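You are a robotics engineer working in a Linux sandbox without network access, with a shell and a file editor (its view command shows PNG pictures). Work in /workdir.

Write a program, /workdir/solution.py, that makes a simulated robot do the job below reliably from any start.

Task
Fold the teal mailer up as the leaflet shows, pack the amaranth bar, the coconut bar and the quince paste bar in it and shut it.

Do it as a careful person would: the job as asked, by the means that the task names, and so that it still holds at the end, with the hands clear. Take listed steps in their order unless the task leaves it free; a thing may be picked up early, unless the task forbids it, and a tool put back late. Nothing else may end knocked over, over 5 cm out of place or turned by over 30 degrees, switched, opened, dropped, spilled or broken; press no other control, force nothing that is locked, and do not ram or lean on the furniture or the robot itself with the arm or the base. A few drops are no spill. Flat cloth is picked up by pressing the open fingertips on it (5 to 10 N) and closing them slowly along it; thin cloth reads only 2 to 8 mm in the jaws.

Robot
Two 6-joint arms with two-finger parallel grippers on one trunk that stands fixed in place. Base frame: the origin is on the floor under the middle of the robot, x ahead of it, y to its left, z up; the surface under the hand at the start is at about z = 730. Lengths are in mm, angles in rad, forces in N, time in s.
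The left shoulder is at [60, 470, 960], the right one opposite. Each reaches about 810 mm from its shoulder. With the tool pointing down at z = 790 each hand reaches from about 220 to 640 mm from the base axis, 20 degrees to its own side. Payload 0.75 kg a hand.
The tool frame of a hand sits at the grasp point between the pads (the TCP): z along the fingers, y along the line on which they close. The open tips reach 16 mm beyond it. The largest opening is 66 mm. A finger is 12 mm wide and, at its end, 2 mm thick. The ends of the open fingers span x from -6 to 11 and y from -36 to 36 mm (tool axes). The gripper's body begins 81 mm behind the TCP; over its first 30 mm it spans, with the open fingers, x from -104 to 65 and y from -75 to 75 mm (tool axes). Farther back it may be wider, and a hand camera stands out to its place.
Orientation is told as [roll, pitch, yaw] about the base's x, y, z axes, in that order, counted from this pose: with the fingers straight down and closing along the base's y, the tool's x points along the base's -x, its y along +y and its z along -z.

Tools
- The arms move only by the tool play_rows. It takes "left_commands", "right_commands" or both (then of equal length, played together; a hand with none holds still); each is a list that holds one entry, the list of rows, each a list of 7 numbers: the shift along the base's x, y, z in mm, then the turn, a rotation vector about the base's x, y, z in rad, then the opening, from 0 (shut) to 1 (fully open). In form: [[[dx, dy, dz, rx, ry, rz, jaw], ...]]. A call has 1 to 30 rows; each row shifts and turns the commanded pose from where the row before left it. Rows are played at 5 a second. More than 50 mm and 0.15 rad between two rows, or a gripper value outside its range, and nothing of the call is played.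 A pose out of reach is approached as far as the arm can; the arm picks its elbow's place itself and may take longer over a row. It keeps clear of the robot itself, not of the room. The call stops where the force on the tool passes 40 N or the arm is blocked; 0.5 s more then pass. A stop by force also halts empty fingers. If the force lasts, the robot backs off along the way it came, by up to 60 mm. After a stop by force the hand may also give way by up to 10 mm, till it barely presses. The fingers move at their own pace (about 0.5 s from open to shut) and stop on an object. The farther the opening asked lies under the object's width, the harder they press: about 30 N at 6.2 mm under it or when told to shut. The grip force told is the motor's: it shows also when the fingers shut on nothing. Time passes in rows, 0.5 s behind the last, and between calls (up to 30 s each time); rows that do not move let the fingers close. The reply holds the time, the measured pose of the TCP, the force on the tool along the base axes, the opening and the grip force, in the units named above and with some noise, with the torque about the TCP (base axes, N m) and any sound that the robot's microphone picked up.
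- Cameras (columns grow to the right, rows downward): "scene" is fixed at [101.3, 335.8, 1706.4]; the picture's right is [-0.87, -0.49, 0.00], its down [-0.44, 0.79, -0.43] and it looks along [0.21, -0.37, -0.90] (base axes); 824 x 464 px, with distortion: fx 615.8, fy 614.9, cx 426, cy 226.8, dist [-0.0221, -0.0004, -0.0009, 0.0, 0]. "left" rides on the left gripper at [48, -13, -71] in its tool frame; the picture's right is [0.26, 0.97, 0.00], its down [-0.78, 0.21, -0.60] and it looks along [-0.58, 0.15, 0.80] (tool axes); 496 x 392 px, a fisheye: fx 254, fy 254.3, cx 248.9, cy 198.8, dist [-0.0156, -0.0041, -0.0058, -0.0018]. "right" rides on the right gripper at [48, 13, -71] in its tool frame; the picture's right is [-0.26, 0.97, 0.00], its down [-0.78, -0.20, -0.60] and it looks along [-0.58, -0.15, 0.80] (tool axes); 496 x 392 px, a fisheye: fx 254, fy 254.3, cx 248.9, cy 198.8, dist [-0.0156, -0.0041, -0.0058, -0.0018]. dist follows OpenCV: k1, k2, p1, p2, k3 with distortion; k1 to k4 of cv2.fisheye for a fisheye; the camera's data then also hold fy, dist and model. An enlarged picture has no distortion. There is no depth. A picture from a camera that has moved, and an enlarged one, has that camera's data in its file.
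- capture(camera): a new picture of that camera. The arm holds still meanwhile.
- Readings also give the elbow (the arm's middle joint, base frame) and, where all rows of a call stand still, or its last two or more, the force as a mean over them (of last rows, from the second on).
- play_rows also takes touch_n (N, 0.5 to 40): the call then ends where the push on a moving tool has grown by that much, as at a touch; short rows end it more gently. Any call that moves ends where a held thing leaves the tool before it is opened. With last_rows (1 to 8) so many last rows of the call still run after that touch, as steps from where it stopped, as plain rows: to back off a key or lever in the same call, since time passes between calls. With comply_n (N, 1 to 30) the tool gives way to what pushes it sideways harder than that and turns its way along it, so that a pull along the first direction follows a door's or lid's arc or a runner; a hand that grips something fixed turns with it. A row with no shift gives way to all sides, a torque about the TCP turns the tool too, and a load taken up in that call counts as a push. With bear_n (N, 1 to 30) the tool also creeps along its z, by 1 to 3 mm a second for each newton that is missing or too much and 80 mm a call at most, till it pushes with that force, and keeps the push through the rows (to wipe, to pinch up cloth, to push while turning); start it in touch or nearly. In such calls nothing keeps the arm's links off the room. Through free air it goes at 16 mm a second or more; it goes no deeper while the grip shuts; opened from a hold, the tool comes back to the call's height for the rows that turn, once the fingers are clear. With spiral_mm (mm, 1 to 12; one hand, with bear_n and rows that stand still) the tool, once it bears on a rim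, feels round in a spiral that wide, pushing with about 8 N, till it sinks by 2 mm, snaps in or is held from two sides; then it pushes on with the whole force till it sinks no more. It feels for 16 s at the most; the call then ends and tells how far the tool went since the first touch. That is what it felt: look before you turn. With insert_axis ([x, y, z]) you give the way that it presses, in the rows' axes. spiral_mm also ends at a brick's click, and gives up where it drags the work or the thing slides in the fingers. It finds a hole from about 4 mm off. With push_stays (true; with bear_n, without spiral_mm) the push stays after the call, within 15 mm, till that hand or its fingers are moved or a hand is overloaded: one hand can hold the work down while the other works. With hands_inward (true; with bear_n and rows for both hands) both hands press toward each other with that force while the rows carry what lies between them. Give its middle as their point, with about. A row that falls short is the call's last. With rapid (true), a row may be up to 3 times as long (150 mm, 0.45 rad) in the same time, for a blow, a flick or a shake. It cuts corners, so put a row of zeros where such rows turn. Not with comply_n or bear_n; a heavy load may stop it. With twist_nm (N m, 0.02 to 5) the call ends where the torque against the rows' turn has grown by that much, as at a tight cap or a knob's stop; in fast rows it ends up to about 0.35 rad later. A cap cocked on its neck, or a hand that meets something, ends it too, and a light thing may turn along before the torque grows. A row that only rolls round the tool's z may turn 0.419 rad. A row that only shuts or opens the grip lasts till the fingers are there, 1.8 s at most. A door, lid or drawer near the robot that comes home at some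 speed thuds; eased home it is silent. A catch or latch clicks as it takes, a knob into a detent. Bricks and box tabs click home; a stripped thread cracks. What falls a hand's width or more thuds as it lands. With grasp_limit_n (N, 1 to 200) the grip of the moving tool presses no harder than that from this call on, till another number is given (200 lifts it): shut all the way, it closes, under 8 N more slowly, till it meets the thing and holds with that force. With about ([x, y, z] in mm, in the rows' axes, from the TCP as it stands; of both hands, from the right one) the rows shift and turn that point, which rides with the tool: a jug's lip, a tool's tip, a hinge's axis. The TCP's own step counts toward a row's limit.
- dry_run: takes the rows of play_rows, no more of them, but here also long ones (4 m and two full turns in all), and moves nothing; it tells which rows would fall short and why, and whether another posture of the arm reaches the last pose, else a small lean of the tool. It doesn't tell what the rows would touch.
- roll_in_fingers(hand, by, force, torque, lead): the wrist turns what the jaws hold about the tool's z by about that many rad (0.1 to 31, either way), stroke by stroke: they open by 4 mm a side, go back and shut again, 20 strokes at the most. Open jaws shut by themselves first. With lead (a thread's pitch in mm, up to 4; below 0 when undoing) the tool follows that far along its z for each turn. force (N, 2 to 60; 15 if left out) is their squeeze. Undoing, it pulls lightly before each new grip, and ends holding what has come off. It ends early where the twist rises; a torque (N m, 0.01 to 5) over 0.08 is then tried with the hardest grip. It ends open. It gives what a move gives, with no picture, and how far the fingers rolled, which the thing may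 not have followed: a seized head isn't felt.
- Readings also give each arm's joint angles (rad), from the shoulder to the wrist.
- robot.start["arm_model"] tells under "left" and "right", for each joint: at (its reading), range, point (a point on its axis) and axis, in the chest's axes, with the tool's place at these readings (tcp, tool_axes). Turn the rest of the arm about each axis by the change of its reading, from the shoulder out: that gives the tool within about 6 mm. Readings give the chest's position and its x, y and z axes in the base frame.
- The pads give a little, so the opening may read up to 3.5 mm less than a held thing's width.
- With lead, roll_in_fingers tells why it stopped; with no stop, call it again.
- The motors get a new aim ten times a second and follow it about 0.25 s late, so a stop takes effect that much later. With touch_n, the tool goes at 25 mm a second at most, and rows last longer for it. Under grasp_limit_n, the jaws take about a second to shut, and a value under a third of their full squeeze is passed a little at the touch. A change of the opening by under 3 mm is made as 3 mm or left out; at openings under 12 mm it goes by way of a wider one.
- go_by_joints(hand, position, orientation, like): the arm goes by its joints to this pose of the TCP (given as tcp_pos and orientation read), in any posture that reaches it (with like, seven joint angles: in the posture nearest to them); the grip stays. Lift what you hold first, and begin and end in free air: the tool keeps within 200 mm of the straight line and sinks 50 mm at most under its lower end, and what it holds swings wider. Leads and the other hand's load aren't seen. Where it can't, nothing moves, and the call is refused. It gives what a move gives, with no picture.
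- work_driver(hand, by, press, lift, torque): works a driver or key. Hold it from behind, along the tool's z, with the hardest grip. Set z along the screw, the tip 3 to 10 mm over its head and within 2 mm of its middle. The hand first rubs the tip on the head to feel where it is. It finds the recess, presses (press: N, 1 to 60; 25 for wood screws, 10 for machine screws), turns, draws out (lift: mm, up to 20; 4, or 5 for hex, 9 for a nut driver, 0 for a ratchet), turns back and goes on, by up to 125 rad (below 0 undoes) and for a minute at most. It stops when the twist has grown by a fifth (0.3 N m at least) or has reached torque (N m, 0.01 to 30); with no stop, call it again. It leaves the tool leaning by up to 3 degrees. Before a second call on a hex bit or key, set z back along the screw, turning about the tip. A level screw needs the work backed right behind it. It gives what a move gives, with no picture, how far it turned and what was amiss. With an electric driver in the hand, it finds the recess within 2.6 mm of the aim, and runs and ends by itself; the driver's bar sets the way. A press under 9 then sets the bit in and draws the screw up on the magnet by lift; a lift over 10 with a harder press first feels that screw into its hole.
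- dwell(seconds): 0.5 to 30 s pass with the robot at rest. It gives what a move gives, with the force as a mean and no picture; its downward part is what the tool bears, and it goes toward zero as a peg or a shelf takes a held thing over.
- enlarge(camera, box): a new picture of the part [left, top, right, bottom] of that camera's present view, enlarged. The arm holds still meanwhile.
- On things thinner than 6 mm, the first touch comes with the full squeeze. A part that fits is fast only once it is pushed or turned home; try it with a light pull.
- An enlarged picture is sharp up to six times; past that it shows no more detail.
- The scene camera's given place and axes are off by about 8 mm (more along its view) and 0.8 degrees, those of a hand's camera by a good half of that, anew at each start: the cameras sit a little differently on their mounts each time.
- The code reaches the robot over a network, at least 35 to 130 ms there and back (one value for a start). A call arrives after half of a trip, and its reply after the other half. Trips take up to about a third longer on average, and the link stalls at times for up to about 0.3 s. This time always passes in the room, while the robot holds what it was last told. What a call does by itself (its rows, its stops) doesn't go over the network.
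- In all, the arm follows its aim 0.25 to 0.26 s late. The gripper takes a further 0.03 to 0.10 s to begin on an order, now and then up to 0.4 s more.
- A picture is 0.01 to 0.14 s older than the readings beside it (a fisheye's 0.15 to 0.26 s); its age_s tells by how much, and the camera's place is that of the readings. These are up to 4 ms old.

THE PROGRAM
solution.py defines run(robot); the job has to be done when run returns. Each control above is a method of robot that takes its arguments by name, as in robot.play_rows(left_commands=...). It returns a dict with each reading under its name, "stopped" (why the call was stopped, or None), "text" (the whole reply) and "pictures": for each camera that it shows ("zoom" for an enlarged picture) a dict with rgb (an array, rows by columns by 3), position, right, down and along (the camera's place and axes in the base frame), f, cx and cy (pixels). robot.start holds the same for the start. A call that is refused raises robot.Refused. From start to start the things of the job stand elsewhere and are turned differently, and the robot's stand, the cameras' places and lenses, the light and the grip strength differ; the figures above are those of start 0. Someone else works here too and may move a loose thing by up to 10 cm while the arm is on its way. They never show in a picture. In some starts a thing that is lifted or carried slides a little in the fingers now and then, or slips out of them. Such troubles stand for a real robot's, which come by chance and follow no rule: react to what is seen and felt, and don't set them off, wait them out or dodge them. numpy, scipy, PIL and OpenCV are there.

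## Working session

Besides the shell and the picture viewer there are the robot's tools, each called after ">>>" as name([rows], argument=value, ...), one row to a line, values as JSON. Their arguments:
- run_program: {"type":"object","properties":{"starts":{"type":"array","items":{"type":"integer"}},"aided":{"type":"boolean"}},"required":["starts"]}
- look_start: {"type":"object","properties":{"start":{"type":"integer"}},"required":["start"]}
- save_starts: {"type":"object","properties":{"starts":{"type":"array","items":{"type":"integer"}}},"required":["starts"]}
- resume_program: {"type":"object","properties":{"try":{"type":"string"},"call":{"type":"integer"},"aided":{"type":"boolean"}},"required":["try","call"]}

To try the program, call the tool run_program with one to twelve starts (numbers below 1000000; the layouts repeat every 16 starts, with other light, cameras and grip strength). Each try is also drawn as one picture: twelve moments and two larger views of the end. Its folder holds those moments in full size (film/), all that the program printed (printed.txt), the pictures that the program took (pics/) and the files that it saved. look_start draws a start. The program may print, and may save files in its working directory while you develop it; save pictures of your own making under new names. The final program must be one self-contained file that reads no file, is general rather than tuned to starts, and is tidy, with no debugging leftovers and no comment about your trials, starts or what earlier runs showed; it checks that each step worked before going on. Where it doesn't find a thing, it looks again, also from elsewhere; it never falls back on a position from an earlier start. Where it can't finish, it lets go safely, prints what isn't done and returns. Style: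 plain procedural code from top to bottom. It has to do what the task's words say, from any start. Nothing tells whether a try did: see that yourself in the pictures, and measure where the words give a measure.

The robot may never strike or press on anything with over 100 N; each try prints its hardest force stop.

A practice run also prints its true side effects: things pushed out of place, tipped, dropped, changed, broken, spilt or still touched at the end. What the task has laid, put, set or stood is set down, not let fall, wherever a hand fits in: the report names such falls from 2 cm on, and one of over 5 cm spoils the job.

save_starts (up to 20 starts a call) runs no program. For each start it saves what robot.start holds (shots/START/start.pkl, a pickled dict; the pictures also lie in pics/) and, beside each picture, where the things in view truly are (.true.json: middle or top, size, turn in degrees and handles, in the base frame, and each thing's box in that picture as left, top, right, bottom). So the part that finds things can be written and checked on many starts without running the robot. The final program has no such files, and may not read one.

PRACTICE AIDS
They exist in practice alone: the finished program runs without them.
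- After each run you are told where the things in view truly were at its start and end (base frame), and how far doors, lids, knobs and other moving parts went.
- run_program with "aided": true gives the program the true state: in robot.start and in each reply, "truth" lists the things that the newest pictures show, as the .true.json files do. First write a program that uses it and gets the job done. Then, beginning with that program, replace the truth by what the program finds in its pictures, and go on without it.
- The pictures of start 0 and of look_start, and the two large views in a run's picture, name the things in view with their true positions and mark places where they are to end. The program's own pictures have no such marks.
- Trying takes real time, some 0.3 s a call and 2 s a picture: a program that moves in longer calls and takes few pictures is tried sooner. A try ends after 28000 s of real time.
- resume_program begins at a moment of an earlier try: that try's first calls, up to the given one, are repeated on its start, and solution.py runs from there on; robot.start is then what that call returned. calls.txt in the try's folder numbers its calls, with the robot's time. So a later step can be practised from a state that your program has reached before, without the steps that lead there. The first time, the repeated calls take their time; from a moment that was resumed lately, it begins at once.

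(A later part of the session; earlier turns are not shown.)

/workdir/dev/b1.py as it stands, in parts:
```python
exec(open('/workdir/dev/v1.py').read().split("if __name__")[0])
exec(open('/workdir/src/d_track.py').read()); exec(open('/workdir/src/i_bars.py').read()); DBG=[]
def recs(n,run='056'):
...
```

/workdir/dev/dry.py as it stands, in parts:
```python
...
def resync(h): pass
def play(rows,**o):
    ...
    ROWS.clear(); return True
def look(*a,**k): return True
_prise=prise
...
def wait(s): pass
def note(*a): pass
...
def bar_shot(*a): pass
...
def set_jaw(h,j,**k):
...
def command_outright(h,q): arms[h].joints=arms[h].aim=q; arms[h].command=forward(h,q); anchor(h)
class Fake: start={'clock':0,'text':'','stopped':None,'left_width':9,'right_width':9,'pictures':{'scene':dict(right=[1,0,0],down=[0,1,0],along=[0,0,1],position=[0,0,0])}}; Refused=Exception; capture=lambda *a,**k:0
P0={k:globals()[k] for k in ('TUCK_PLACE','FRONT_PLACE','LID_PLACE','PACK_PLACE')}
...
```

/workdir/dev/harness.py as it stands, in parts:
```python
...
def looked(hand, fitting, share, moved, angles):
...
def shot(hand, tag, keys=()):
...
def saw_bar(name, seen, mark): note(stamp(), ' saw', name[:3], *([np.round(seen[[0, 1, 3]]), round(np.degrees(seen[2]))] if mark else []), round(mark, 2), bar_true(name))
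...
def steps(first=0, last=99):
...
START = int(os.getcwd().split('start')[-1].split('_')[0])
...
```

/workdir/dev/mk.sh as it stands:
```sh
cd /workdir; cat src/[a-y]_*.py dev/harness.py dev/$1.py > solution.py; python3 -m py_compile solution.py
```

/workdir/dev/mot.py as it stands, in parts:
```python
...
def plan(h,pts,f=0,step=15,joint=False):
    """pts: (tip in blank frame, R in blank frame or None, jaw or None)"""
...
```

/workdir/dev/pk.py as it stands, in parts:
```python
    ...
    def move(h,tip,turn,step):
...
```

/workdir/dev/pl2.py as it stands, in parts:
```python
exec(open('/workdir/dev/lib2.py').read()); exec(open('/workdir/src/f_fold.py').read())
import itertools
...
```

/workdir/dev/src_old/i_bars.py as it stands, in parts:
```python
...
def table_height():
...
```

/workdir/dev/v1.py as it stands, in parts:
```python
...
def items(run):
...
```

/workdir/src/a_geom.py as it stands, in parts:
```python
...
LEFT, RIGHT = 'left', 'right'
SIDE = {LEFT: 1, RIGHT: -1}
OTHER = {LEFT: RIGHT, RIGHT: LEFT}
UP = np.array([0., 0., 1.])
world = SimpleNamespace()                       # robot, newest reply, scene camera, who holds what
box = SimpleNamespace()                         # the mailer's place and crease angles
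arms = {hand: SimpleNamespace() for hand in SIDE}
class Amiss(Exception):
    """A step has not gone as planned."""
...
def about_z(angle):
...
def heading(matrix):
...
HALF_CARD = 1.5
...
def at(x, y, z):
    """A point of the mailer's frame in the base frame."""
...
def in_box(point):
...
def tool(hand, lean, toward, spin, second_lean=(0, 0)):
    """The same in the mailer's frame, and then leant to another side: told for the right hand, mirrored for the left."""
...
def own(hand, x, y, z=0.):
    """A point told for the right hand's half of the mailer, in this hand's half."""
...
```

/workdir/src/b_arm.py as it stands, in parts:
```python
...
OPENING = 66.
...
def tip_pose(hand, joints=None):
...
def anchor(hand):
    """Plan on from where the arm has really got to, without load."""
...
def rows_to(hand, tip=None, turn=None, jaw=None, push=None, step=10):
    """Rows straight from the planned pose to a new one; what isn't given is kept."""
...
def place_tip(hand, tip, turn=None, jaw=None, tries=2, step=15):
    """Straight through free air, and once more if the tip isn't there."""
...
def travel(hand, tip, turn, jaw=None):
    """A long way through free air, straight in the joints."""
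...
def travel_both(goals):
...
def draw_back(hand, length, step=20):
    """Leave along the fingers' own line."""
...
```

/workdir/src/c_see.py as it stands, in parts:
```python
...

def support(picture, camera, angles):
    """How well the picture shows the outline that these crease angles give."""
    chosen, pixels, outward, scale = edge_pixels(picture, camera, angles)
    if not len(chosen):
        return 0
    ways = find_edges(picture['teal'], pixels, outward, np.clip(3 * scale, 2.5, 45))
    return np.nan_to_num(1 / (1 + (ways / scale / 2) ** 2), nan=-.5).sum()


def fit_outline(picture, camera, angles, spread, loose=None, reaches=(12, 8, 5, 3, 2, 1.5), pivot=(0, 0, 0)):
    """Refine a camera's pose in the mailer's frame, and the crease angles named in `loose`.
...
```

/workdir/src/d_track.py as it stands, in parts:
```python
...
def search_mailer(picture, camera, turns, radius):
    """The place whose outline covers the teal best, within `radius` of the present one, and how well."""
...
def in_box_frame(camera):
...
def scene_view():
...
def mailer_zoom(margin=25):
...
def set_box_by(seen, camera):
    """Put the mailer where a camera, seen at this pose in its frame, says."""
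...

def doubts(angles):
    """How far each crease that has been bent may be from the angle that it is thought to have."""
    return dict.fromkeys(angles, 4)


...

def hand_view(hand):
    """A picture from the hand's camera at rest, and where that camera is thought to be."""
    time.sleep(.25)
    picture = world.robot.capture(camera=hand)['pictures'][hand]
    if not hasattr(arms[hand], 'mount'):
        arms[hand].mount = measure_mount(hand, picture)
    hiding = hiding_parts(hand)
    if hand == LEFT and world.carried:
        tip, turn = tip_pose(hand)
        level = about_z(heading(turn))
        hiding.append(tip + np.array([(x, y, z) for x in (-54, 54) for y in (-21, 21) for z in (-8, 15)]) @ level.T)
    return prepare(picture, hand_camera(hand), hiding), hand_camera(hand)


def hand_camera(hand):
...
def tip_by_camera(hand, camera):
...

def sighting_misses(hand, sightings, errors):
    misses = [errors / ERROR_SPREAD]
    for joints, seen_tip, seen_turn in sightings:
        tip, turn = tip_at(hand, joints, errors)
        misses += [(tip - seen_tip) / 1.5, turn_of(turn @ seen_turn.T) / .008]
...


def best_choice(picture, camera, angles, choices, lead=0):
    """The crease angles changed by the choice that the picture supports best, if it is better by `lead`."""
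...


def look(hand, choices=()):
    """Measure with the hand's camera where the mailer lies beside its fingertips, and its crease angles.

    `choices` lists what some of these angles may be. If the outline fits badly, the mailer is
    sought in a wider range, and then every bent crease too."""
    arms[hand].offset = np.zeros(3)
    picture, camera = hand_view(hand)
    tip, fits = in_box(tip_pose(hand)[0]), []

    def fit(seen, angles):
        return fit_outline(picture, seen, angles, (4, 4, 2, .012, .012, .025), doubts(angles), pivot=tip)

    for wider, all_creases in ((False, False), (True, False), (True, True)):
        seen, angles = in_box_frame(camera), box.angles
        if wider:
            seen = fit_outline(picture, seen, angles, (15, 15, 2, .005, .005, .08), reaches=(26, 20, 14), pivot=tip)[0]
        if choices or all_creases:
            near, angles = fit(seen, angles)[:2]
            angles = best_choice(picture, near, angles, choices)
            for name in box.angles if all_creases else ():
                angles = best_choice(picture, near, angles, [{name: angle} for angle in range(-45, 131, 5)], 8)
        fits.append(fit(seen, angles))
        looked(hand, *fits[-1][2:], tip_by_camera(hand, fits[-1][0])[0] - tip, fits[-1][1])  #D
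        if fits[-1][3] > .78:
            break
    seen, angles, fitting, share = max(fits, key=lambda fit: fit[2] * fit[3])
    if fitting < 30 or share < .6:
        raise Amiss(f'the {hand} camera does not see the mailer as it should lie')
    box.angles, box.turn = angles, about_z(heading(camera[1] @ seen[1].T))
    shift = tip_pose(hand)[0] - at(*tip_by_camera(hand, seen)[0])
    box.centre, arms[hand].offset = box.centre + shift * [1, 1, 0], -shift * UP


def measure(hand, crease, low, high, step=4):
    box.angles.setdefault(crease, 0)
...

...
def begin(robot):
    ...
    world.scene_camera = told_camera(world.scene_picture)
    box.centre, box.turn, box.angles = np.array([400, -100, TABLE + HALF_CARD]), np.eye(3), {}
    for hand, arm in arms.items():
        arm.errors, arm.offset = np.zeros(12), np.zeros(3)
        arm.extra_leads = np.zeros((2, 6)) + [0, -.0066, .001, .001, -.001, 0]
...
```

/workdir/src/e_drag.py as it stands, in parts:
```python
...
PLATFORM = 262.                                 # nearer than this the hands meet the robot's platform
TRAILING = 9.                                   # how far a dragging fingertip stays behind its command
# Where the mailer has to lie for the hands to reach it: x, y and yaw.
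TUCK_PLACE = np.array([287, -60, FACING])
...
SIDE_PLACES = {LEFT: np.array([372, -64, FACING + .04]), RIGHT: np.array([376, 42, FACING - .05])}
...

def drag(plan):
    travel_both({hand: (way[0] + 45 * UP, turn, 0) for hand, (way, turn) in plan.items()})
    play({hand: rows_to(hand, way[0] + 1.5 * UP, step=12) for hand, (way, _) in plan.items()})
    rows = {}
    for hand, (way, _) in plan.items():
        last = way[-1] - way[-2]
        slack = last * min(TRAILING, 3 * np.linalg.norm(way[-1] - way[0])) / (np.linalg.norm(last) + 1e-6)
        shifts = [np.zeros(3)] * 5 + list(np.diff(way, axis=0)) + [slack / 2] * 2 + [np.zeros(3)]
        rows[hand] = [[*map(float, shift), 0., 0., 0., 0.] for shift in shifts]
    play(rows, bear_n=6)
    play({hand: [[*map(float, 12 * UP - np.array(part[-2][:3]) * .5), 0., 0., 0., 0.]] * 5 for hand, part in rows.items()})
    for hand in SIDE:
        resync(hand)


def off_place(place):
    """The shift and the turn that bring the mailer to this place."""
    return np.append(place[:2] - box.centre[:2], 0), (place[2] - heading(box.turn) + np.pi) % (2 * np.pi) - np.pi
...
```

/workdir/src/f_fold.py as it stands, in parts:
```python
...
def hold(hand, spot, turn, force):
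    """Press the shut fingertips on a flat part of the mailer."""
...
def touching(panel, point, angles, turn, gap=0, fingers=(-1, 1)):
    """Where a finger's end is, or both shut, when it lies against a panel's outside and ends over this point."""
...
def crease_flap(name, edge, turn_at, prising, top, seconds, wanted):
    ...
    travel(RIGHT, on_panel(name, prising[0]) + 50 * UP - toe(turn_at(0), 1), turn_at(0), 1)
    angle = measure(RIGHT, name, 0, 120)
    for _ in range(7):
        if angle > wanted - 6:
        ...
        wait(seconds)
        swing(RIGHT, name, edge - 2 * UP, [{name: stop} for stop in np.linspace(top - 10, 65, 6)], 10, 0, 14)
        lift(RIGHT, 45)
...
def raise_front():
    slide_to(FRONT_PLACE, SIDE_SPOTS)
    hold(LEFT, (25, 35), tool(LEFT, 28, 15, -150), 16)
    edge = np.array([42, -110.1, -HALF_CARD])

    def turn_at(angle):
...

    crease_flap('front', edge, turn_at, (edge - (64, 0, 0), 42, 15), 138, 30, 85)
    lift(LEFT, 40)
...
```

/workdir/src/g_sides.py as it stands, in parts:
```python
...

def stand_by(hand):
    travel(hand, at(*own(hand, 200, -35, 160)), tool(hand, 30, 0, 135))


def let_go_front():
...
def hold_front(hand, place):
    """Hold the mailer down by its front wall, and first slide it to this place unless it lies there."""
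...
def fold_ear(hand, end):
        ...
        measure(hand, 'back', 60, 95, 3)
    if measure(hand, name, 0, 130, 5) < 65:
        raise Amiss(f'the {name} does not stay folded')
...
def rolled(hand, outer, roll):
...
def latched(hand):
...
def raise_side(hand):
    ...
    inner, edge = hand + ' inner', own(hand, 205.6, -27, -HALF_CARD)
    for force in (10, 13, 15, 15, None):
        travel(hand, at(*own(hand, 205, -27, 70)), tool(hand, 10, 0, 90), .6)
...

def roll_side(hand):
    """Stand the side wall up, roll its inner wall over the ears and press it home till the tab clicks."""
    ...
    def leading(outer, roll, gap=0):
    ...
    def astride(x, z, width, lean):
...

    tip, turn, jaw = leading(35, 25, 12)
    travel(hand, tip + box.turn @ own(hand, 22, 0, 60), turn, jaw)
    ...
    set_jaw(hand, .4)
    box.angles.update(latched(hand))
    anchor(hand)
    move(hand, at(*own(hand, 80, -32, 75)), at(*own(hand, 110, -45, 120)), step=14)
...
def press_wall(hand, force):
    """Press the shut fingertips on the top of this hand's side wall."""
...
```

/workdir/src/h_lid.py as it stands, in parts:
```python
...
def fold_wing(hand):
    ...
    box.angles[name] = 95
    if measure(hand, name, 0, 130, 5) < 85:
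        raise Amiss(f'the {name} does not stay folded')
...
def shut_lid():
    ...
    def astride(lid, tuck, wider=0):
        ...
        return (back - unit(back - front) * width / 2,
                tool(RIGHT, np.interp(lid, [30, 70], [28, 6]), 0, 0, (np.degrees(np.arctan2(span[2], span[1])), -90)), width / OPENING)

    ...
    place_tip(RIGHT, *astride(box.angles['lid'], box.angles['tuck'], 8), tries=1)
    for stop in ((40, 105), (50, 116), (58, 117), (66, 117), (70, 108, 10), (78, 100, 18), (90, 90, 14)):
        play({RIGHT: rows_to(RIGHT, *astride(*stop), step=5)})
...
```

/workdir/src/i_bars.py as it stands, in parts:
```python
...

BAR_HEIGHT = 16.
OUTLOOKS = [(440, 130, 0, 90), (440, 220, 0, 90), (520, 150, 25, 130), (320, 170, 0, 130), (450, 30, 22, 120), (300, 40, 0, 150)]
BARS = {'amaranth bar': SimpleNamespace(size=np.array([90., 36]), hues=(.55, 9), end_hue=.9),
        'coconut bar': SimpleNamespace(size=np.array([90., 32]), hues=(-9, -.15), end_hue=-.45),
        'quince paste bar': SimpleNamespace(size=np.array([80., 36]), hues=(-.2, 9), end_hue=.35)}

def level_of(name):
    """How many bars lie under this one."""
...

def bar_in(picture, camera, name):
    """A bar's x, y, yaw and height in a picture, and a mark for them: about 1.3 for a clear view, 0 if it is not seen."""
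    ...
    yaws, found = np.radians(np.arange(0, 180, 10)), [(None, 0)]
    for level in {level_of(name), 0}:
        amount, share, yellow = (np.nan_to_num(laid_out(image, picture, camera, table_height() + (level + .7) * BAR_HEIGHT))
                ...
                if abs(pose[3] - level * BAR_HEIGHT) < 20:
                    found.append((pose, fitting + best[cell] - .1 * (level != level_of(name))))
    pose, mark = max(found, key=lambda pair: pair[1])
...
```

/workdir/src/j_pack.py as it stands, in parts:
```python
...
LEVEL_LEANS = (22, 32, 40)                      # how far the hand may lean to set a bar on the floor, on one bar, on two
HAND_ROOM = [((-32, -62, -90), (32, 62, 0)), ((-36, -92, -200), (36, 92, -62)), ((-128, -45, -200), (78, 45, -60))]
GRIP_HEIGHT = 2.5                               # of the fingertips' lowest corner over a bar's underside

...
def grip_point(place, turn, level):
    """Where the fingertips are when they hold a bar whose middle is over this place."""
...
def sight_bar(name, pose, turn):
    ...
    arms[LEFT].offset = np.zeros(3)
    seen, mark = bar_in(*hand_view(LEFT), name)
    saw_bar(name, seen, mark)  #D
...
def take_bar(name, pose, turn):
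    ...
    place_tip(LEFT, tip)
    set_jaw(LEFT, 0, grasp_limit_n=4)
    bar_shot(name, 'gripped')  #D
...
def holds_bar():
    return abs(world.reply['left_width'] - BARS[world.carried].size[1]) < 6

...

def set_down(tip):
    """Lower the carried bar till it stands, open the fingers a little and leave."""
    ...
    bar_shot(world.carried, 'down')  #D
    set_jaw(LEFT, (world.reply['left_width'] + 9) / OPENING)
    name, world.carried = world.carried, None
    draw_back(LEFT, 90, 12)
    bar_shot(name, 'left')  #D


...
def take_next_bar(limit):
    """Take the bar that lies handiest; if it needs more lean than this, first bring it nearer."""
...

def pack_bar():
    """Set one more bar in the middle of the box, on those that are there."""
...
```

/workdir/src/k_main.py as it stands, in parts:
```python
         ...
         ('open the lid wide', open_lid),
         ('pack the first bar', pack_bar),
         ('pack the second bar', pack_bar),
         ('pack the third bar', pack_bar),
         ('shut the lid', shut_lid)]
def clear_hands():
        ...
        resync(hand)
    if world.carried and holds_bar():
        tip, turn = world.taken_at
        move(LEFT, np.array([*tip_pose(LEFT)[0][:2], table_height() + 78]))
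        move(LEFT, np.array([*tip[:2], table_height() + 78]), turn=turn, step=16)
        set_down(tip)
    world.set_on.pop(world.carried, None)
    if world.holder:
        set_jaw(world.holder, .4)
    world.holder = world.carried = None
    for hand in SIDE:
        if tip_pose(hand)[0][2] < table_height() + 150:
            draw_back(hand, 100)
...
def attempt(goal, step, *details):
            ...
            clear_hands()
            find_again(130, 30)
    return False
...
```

View /tmp/a.png

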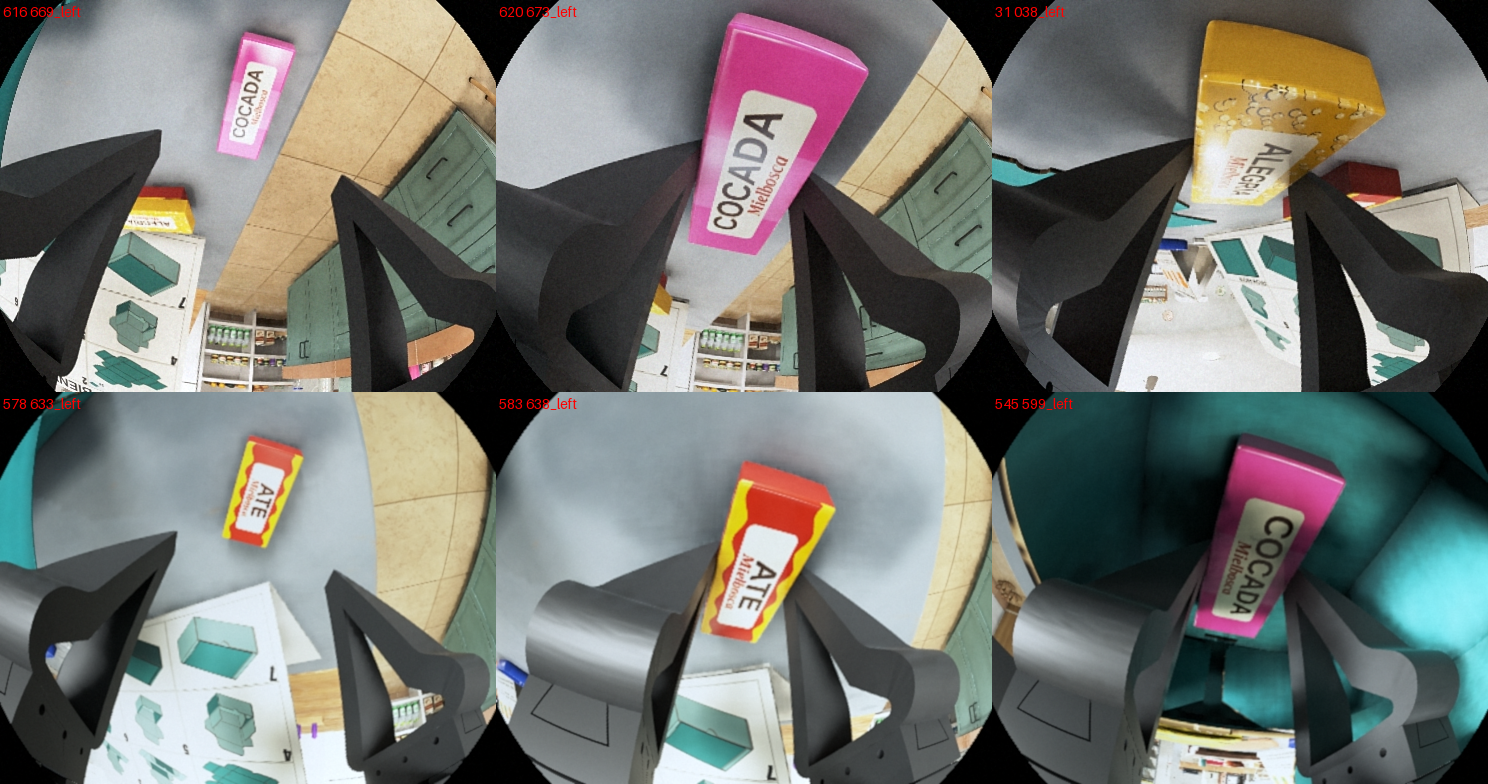

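```bash
cd /workdir; cp -r src /tmp/src_060; cat > dev/ed.py <<'E'
def sub(f,a,b,n=1):
    f='/workdir/src/'+f; s=open(f).read(); assert s.count(a)==n,(f,a,s.count(a)); open(f,'w').write(s.replace(a,b))
def between(f,a,b,new):
    f='/workdir/src/'+f; s=open(f).read(); i=s.index(a); j=s.index(b,i) if b else len(s); open(f,'w').write(s[:i]+new+s[j:])
E
python3 - <<'E'
exec(open('/workdir/dev/ed.py').read())
# ---- vision
sub('c_see.py','''def support(picture, camera, angles):
    """How well the picture shows the outline that these crease angles give."""''','''def support(picture, camera, angles, missing):
    """How well the picture shows the outline that these crease angles give; a point not found counts as `missing`."""''')
sub('c_see.py','nan=-.5).sum()','nan=missing).sum()')
between('d_track.py','def doubts(','def hand_view','''def doubts():
    """How far each crease that has been bent and is not locked may be from the angle that it is thought to have."""
    return {name: 4 for name in box.angles if name not in box.locked}


def best_choice(picture, camera, angles, choices, missing=-.5, lead=0):
    """The crease angles changed by the choice that the picture supports best, if it is better by `lead`."""
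    return max([(support(picture, camera, angles, missing) + lead, angles)]
               + [(support(picture, camera, {**angles, **choice}, missing), {**angles, **choice}) for choice in choices],
               key=lambda pair: pair[0])[1]


def find_again(radius, turn, creases=()):
    """Find the mailer with the scene camera, if it may be so many mm and degrees off, and these creases at any angle."""
    box.centre, box.turn, _ = search_mailer(scene_view(), world.scene_camera, np.radians(np.arange(-turn, turn + 1, 3)), radius)
    picture = mailer_zoom()
    seen, angles = fit_outline(picture, in_box_frame(world.scene_camera), box.angles, (6, 6, .01, 1e-5, 1e-5, .05), doubts())[:2]
    for name in creases:
        box.angles[name] = best_choice(picture, seen, angles, [{name: angle} for angle in range(-50, 111, 5)], 0, 12)[name]
        angles[name] = box.angles[name]
    set_box_by(seen, world.scene_camera)


''')
s=open('/workdir/src/d_track.py').read()
i=s.index('def best_choice',s.index('def sighting_misses')); j=s.index('def measure(')
s=s[:i]+'''def look(hand, choices=()):
    """Measure with the hand's camera where the mailer lies beside its fingertips, and its crease angles.

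    `choices` lists what some of these angles may be. If the outline fits badly, the mailer is
    sought in a wider range. Gives the picture."""
    arms[hand].offset = np.zeros(3)
    picture, camera = hand_view(hand)
    tip, fits = in_box(tip_pose(hand)[0]), []

    def fit(seen, angles):
        return fit_outline(picture, seen, angles, (4, 4, 2, .012, .012, .025), doubts(), pivot=tip)

    for wider in (False, True):
        seen, angles = in_box_frame(camera), box.angles
        if wider:
            seen = fit_outline(picture, seen, angles, (15, 15, 2, .005, .005, .08), reaches=(26, 20, 14), pivot=tip)[0]
        if choices:
            angles = best_choice(picture, *fit(seen, angles)[:2], choices)
        fits.append(fit(seen, angles))
        looked(hand, *fits[-1][2:], tip_by_camera(hand, fits[-1][0])[0] - tip, fits[-1][1])  #D
        if fits[-1][3] > .75:
            break
    seen, angles, fitting, share = max(fits, key=lambda fit: fit[2] * fit[3])
    if fitting < 20 or share < .55:
        raise Amiss(f'the {hand} camera does not see the mailer as it should lie')
    box.angles, box.turn = angles, about_z(heading(camera[1] @ seen[1].T))
    shift = tip_pose(hand)[0] - at(*tip_by_camera(hand, seen)[0])
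    box.centre, arms[hand].offset = box.centre + shift * [1, 1, 0], -shift * UP
    return picture


'''+s[j:]
open('/workdir/src/d_track.py','w').write(s)
sub('d_track.py',"np.eye(3), {}\n","np.eye(3), {}\n    box.locked = set()\n")
sub('k_main.py',"find_again(130, 30)","find_again(130, 30, doubts())")
# ---- drag
sub('e_drag.py',"TRAILING = 9.                                   # how far a dragging fingertip stays behind its command\n","")
between('e_drag.py','def drag(plan)','def off_place','''def drag(plan):
    """Press the fingertips on their spots and lead them along their ways."""
    travel_both({hand: (way[0] + 45 * UP, turn, 0) for hand, (way, turn) in plan.items()})
    play({hand: rows_to(hand, way[0] + 3 * UP, step=12) + rows_to(hand, push=-4 * UP) for hand, (way, _) in plan.items()})
    rows = {}
    for hand, (way, _) in plan.items():
        arms[hand].offset = arms[hand].offset + (way[0][2] - tip_pose(hand)[0][2]) * UP
        pull = 2.5 * (way[-1] - way[0]) / (np.linalg.norm(way[-1] - way[0]) + 5)
        rows[hand] = rows_to(hand, way[0], push=-8 * UP, step=40) + [
            row for tip in way[1:] for row in rows_to(hand, tip, push=pull - 8 * UP, step=40)]
    play(rows)
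    play({hand: rows_to(hand, push=np.zeros(3)) + rows_to(hand, way[-1] + 60 * UP, step=20) for hand, (way, _) in plan.items()})
    for hand in SIDE:
        arms[hand].offset = np.zeros(3)


''')
# ---- front, tuck
sub('f_fold.py',"    angle = measure(RIGHT, name, 0, 120)\n    for _ in range(7):","    angle = measure(RIGHT, name, 0, 100)\n    for _ in range(8):")
sub('f_fold.py',"        angle = measure(RIGHT, name, 0, 120)\n        if angle > 50:","        angle = measure(RIGHT, name, 0, 100)\n        if angle > wanted / 2:")
sub('f_fold.py',"np.linspace(top - 10, 65, 6)","np.linspace(top - 10, wanted - 18, 6)")
sub('f_fold.py',"    edge = np.array([42, -110.1, -HALF_CARD])\n","    move(LEFT, push=box.turn @ [0, -FRONT_BRACE, -15])\n    edge = np.array([42, -110.1, -HALF_CARD])\n")
sub('f_fold.py',"(edge - (64, 0, 0), 42, 15)","(edge - (64, 0, 0), 42, FRONT_FORCE)")
sub('f_fold.py',"hold(LEFT, (25, 35), tool(LEFT, 28, 15, -150), 16)","hold(LEFT, (25, 35), tool(LEFT, 28, 15, -150), 15)")
# ---- ears, sides
sub('g_sides.py',"measure(hand, name, 0, 130, 5) < 65","measure(hand, name, 0, 90, 6) < 65")
sub('h_lid.py',"measure(hand, name, 0, 130, 5) < 85","measure(hand, name, 0, 100, 5) < 85")
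sub('g_sides.py',"for force in (10, 13, 15, 15, None):","for force in (11, 13, 15, 15, None):")
between('g_sides.py','    tip, turn, jaw = leading(35, 25, 12)','    try:\n','''    def survey_wall():
        tip, turn, jaw = leading(35, 25, 12)
        travel(hand, tip + box.turn @ own(hand, 22, 0, 60), turn, jaw)
        look(hand, [latched(hand)] + [rolled(hand, outer, roll) for outer in range(36, 61, 8) for roll in (20, 60, 90, 120)])
        return box.angles[hand + ' outer'] > 80

    survey_wall()
    place_tip(hand, *leading(35, 25, 12), tries=1)
    play({hand: [row for pose in ((50, 30), (70, 35), (86, 42)) for row in rows_to(hand, *leading(*pose), step=9)]},
         grasp_limit_n=14)
    shot(hand, 'landed')  #D
    for angle in np.radians((40, 68, 96)):      # round the wall's top, so that the upper crease bends first
        along = np.array([-np.cos(angle), -np.sin(angle)])
        play({hand: rows_to(hand, *astride(83.3 + 24 * along[1], 59 - 24 * along[0], 34, 20),
                            push=7 * box.turn @ own(hand, along[0], 0, along[1]), step=4)})
        shot(hand, 'plunge')  #D
    for *pose, push in ((65, 45, 28, 14, 8), (69, 38, 21, 6, 7), (63, 30, 26, 3, 4), (56, 13, 30, 0, 2)):
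        play({hand: rows_to(hand, *astride(*pose), push=-push * UP, step=4)})
        shot(hand, 'plunge')  #D
''')
between('g_sides.py','    box.angles.update(latched(hand))\n    anchor','    stand_by(hand)\n\n\ndef lean_lid','''    box.angles.update(latched(hand) if world.clicks > clicks else rolled(hand, 50, 110))
    anchor(hand)
    move(hand, at(*own(hand, 80, -32, 75)), at(*own(hand, 110, -40, 120)), step=14)
    if not survey_wall():
        raise Amiss(f'the {hand} wall has sprung open')
    if world.clicks == clicks:
        press_wall(hand, 20)
        shot(hand, 'pressed', [hand + ' top'])  #D
        move(hand, push=np.zeros(3))
        draw_back(hand, 80)
    locked = {**latched(hand), hand + ' front ear': 90, hand + ' back ear': 90, 'front': 88, 'back': 88}
    box.angles.update(locked)
    box.locked.update(name for name in locked if hand in name or hand == RIGHT)
''')
# ---- lid
sub('h_lid.py',"-90)), width / OPENING)","-90)),\n                min(width / OPENING, 1))")
sub('h_lid.py',"((40, 105), (50, 116), (58, 117), (66, 117), (70, 108, 10), (78, 100, 18), (90, 90, 14))","((32, 88), (40, 104), (50, TUCK_IN), (58, TUCK_IN), (66, TUCK_IN), (70, 108, 10), (78, 100, 18), (90, 90, 14))")
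E
grep -n "doubts(" src/*.py
```

```text
src/d_track.py:74:def doubts():
src/d_track.py:90:    seen, angles = fit_outline(picture, in_box_frame(world.scene_camera), box.angles, (6, 6, .01, 1e-5, 1e-5, .05), doubts())[:2]
src/d_track.py:140:        return fit_outline(picture, seen, angles, (4, 4, 2, .012, .012, .025), doubts(), pivot=tip)
src/k_main.py:61:            find_again(130, 30, doubts())
```

```bash
cd /workdir; python3 - <<'E'
exec(open('/workdir/dev/ed.py').read())
between('g_sides.py','def roll_side(hand)','def lean_lid','''def leading(hand, outer, roll, gap=0):
    """The pose in which the inner finger's end lies on the side's inner wall, folded so far."""
    turn = tool(hand, 20, 0, 90, (np.interp(outer, [50, 86], [2, 10]), -90))
    end = touching(hand + ' inner', own(hand, 172, -18), rolled(hand, outer, roll), turn, gap, (SIDE[hand],))
    return end - SIDE[hand] * turn[:, 1] * 14, turn, 28 / OPENING


def astride_wall(hand, x, z, width, lean):
    """The pose with the inner finger's end at this place and the outer finger outside the side wall."""
    turn = tool(hand, lean, 0, 90, (10, -90))
    return at(*own(hand, x, -18, z)) - SIDE[hand] * turn[:, 1] * width / 2, turn, width / OPENING


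def wall_stands(hand):
    """Look at a side from over it: whether its wall stands upright."""
    tip, turn, jaw = leading(hand, 35, 25, 12)
    travel(hand, tip + box.turn @ own(hand, 22, 0, 60), turn, jaw)
    look(hand, [latched(hand)] + [rolled(hand, outer, roll) for outer in range(36, 61, 8) for roll in (20, 60, 90, 120)])
    return box.angles[hand + ' outer'] > 80


def roll_in(hand):
    """Stand the side wall up, roll its inner wall down over the ears and pinch the two together."""
    place_tip(hand, *leading(hand, 35, 25, 12), tries=1)
    play({hand: [row for pose in ((50, 30), (70, 35), (86, 42)) for row in rows_to(hand, *leading(hand, *pose), step=9)]},
         grasp_limit_n=14)
    shot(hand, 'landed')  #D
    for angle in np.radians((40, 68, 96)):      # on an arc round the wall's top, so that the upper crease bends first
        cos, sin = np.cos(angle), np.sin(angle)
        move(hand, *astride_wall(hand, 83 - 24 * sin, 59 + 24 * cos, 34, 20), push=-7 * box.turn @ own(hand, cos, 0, sin), step=4)
        shot(hand, 'plunge')  #D
    for *pose, push in ((65, 45, 28, 14, 8), (69, 38, 21, 6, 7), (63, 30, 26, 3, 4), (56, 13, 30, 0, 2)):
        move(hand, *astride_wall(hand, *pose), push=-push * UP, step=4)
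        shot(hand, 'plunge')  #D
    try:
        play({hand: rows_to(hand, at(*own(hand, 77, -22, 16)), jaw=.2, push=np.zeros(3), step=2) + rows_to(hand) * 2},
             grasp_limit_n=30)
    except Amiss:                               # snapping in, the inner wall leaves the fingers, which ends the call
        resync(hand)
        resync(OTHER[hand])
        move(OTHER[hand], push=-12 * UP)
    shot(hand, 'snapped')  #D
    move(hand, at(*own(hand, 80, -20, 18)), step=3)


def roll_side(hand):
    """Roll a side in and draw its inner wall down till the tab clicks into the floor."""
    hold_front(OTHER[hand], SIDE_PLACES[hand])
    clicks = world.clicks
    if not wall_stands(hand):
        roll_in(hand)
        for grip, outward, down in ((14, 0, 22), (14, 8, 27), (20, 10, 27)):
            if world.clicks == clicks:
                set_jaw(hand, 0, grasp_limit_n=grip)
                move(hand, push=box.turn @ own(hand, outward, 0, -down))
                wait(1)
                shot(hand, 'pinch', [hand + ' top'])  #D
        move(hand, push=np.zeros(3))
        set_jaw(hand, .4)
        box.angles.update(latched(hand) if world.clicks > clicks else rolled(hand, 50, 110))
        anchor(hand)
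        move_along(hand, at(*own(hand, 80, -32, 75)), at(*own(hand, 110, -40, 120)), step=14)
        if not wall_stands(hand):
            raise Amiss(f'the {hand} wall has sprung open')
    if world.clicks == clicks:
        press_wall(hand, 20)
        shot(hand, 'pressed', [hand + ' top'])  #D
        move(hand, push=np.zeros(3))
        draw_back(hand, 80)
    box.angles.update({**latched(hand), hand + ' front ear': 90, hand + ' back ear': 90, 'front': 88, 'back': 88})
    box.locked.update(name for name in box.angles if name.startswith(hand))
    stand_by(hand)


''')
# move(hand, *tips) stays as it is: poses go through rows_to
s=open('/workdir/src/g_sides.py').read()
s=s.replace("        move(hand, *astride_wall(hand, 83 - 24 * sin, 59 + 24 * cos, 34, 20), push=-7 * box.turn @ own(hand, cos, 0, sin), step=4)\n","        play({hand: rows_to(hand, *astride_wall(hand, 83 - 24 * sin, 59 + 24 * cos, 34, 20),\n                            push=-7 * box.turn @ own(hand, cos, 0, sin), step=4)})\n")
s=s.replace("        move(hand, *astride_wall(hand, *pose), push=-push * UP, step=4)\n","        play({hand: rows_to(hand, *astride_wall(hand, *pose), push=-push * UP, step=4)})\n").replace('move_along(','move(')
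open('/workdir/src/g_sides.py','w').write(s)
# ---- bars
sub('i_bars.py',"end_hue=.9)","end_hue=.9, grip=HARD_GRIP)")
sub('i_bars.py',"end_hue=-.45)","end_hue=-.45, grip=HARD_GRIP)")
sub('i_bars.py',"end_hue=.35)","end_hue=.35, grip=3)")
sub('i_bars.py',"BAR_HEIGHT = 16.\n","BAR_HEIGHT = 16.\nHARD_GRIP = 8\n")
sub('i_bars.py',"def bar_in(picture, camera, name):","def bar_in(picture, camera, name, expected):")
sub('i_bars.py',"""0 if it is not seen.\"\"\"""","""0 if it is not seen.

    It is sought on the `expected` number of bars, and on none.\"\"\"""")
sub('i_bars.py',"{level_of(name), 0}","{expected, 0}")
sub('i_bars.py',"(level != level_of(name))","(level != expected)")
sub('j_pack.py',"bar_in(picture, camera, name)","bar_in(picture, camera, name, level_of(name))")
sub('j_pack.py',"bar_in(*hand_view(LEFT), name)","bar_in(*hand_view(LEFT), name, level_of(name))")
sub('j_pack.py',"set_jaw(LEFT, 0, grasp_limit_n=4)","set_jaw(LEFT, (width - 6) / OPENING, grasp_limit_n=BARS[name].grip)")
sub('j_pack.py',"abs(world.reply['left_width'] - BARS[world.carried].size[1]) < 6","world.reply['left_gripper_force'] > 1.2")
sub('j_pack.py',"""    set_jaw(LEFT, (world.reply['left_width'] + 9) / OPENING)
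    name, world.carried = world.carried, None
    draw_back(LEFT, 90, 12)
    bar_shot(name, 'left')  #D
""","""    name = world.carried  #D
    let_go_bar()
    draw_back(LEFT, 90, 12)
    bar_shot(name, 'left')  #D
""")
sub('j_pack.py',"def set_down(tip):","""def let_go_bar():
    set_jaw(LEFT, (BARS[world.carried].size[1] + 8) / OPENING)
    world.carried = None


def set_down(tip):""")
between('j_pack.py','def pack_bar():',None,'''def look_into_box():
    """Measure the open box from over it; a bar that is newly seen in it counts as packed."""
    travel(LEFT, at(-30, -22, 105), tool(LEFT, 18, 0, 0), 1)
    picture = look(LEFT)
    for name in [name for name in BARS if name not in world.packed]:
        pose, mark = bar_in(picture, hand_camera(LEFT), name, len(world.packed))
        saw_bar(name, pose, mark)  #D
        if mark and (np.abs(in_box(np.append(pose[:2], 0))[:2]) < (50, 40)).all():
            world.packed.append(name)


def pack_bar(level):
    """Set one more bar in the middle of the box, on the `level` bars that are there."""
    beside_box = at(-150, -22, 120), tool(LEFT, 18, 0, 0), 1
    travel(LEFT, *beside_box)
    look_into_box()
    offset = arms[LEFT].offset
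    travel(LEFT, *beside_box)
    if len(world.packed) > level:
        return
    turn = tool(LEFT, take_next_bar(LEVEL_LEANS[level]), 0, 0)
    name, arms[LEFT].offset = world.carried, offset
    anchor(LEFT)
    move(LEFT, np.array([*(tip_pose(LEFT)[0] - 40 * arms[LEFT].turn[:, 2])[:2], table_height() + CARRY_HEIGHT]), step=14)
    move(LEFT, at(-150, -22, CARRY_HEIGHT), at(-20, -18, CARRY_HEIGHT), turn=turn, step=16)
    tip = grip_point(at(0, -2, 0), turn, level) + 2 * HALF_CARD * UP
    place_tip(LEFT, tip - (box.centre[2] + 66 - tip[2]) * turn[:, 2] / -turn[2, 2] * [.4, .4, 1], tries=1)
    set_down(tip)
    world.set_on.pop(name, None)
    look_into_box()
    if name not in world.packed:
        note('NOT SEEN IN BOX')  #D
        world.packed.append(name)
    travel(LEFT, *beside_box)
''')
sub('j_pack.py',"GRIP_HEIGHT = 2.5 ","CARRY_HEIGHT = 76.                              # of the fingertips, for a bar to pass over the box's wall\nGRIP_HEIGHT = 2.5 ")
sub('k_main.py',"first bar', pack_bar)","first bar', pack_bar, 0)")
sub('k_main.py',"second bar', pack_bar)","second bar', pack_bar, 1)")
sub('k_main.py',"third bar', pack_bar)","third bar', pack_bar, 2)")
between('k_main.py',"    if world.carried and holds_bar():","    for hand in SIDE:\n        if tip_pose",'''    if world.carried and holds_bar():
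        tip, turn = world.taken_at
        move(LEFT, np.array([*tip_pose(LEFT)[0][:2], table_height() + CARRY_HEIGHT]))
        move(LEFT, np.array([*tip[:2], table_height() + CARRY_HEIGHT]), turn=turn, step=16)
        set_down(tip)
    elif world.carried:
        let_go_bar()
    if world.holder:
        set_jaw(world.holder, .4)
        world.holder = None
''')
E
cat > dev/g1.py <<'E'
TUCK_TOP, TUCK_WANTED = [(100, 58), (112, 65), (128, 74)][START % 3]
FRONT_BRACE, FRONT_FORCE = [(6, 15), (6, 19)][START // 3 % 2]
LID_BACK, TUCK_IN = -88, 114
MAXAMISS = 4
def body(robot):
    note('VARIANT', TUCK_TOP, FRONT_BRACE, FRONT_FORCE); begin(robot); steps()
E
sed -i 's/^def look(\*a,\*\*k): return True/def look(*a,**k): return True\ndef bar_in(*a): return None,0\ndef saw_bar(*a): pass\ndef hand_camera(h): pass/; s/world.reply\[.left_width.\]=34; arms\[h\].jaw=.52/pass/' dev/dry.py
sed -i "s/'right_width':9,/'right_width':9,'left_gripper_force':4,/" dev/dry.py
sh dev/mk.sh g1; python3 dev/dry.py | cut -c1-170 | grep -vE "^(4|6|7|8|9) "
```

```text
!! 12 roll the left side over [0 0 0] the left wall has sprung open ['roll_side:1357']
!! 12 roll the left side over [10 -8  4] the left wall has sprung open ['roll_side:1357']
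!! 12 roll the left side over [10  8 -4] the left wall has sprung open ['roll_side:1357']
!! 12 roll the left side over [-10   8   4] the left wall has sprung open ['roll_side:1357']
!! 12 roll the left side over [-10  -8  -4] the left wall has sprung open ['roll_side:1357']
5 r L1143 travel body (80, 'rail/tuck') fing (4, 'tuck') hand 99 low 99 plat 99 q2 1.06 q5 1.03 q46 1.5
11 l L1280 move body (67, 'rail/left wing') fing (6, 'left inner') hand 99 low 70 plat 6 q2 0.56 q5 0.32 q46 2.8
11 l L1282 swing body (-1, 'cube/tuck') fing (-2, 'left inner') hand 40 low 70 plat 6 q2 0.74 q5 0.33 q46 2.8
12 l L1343 wall_stands>travel body (70, 'rail/tuck') fing (19, 'left inner') hand 99 low 99 plat 84 q2 0.39 q5 0.54 q46 2.8
12 l L1344 roll_in>place_tip>move body (41, 'rail/left inner') fing (39, 'left inner') hand 99 low 96 plat 24 q2 0.50 q5 0.39 q46 2.9
12 l L1344 roll_in body (18, 'wrist/tuck') fing (-6, 'left inner') hand 40 low 99 plat 13 q2 0.92 q5 0.41 q46 2.8
12 l L1356 wall_stands>travel body (43, 'rail/tuck') fing (38, 'tuck') hand 99 low 99 plat 84 q2 0.55 q5 0.54 q46 2.8
```

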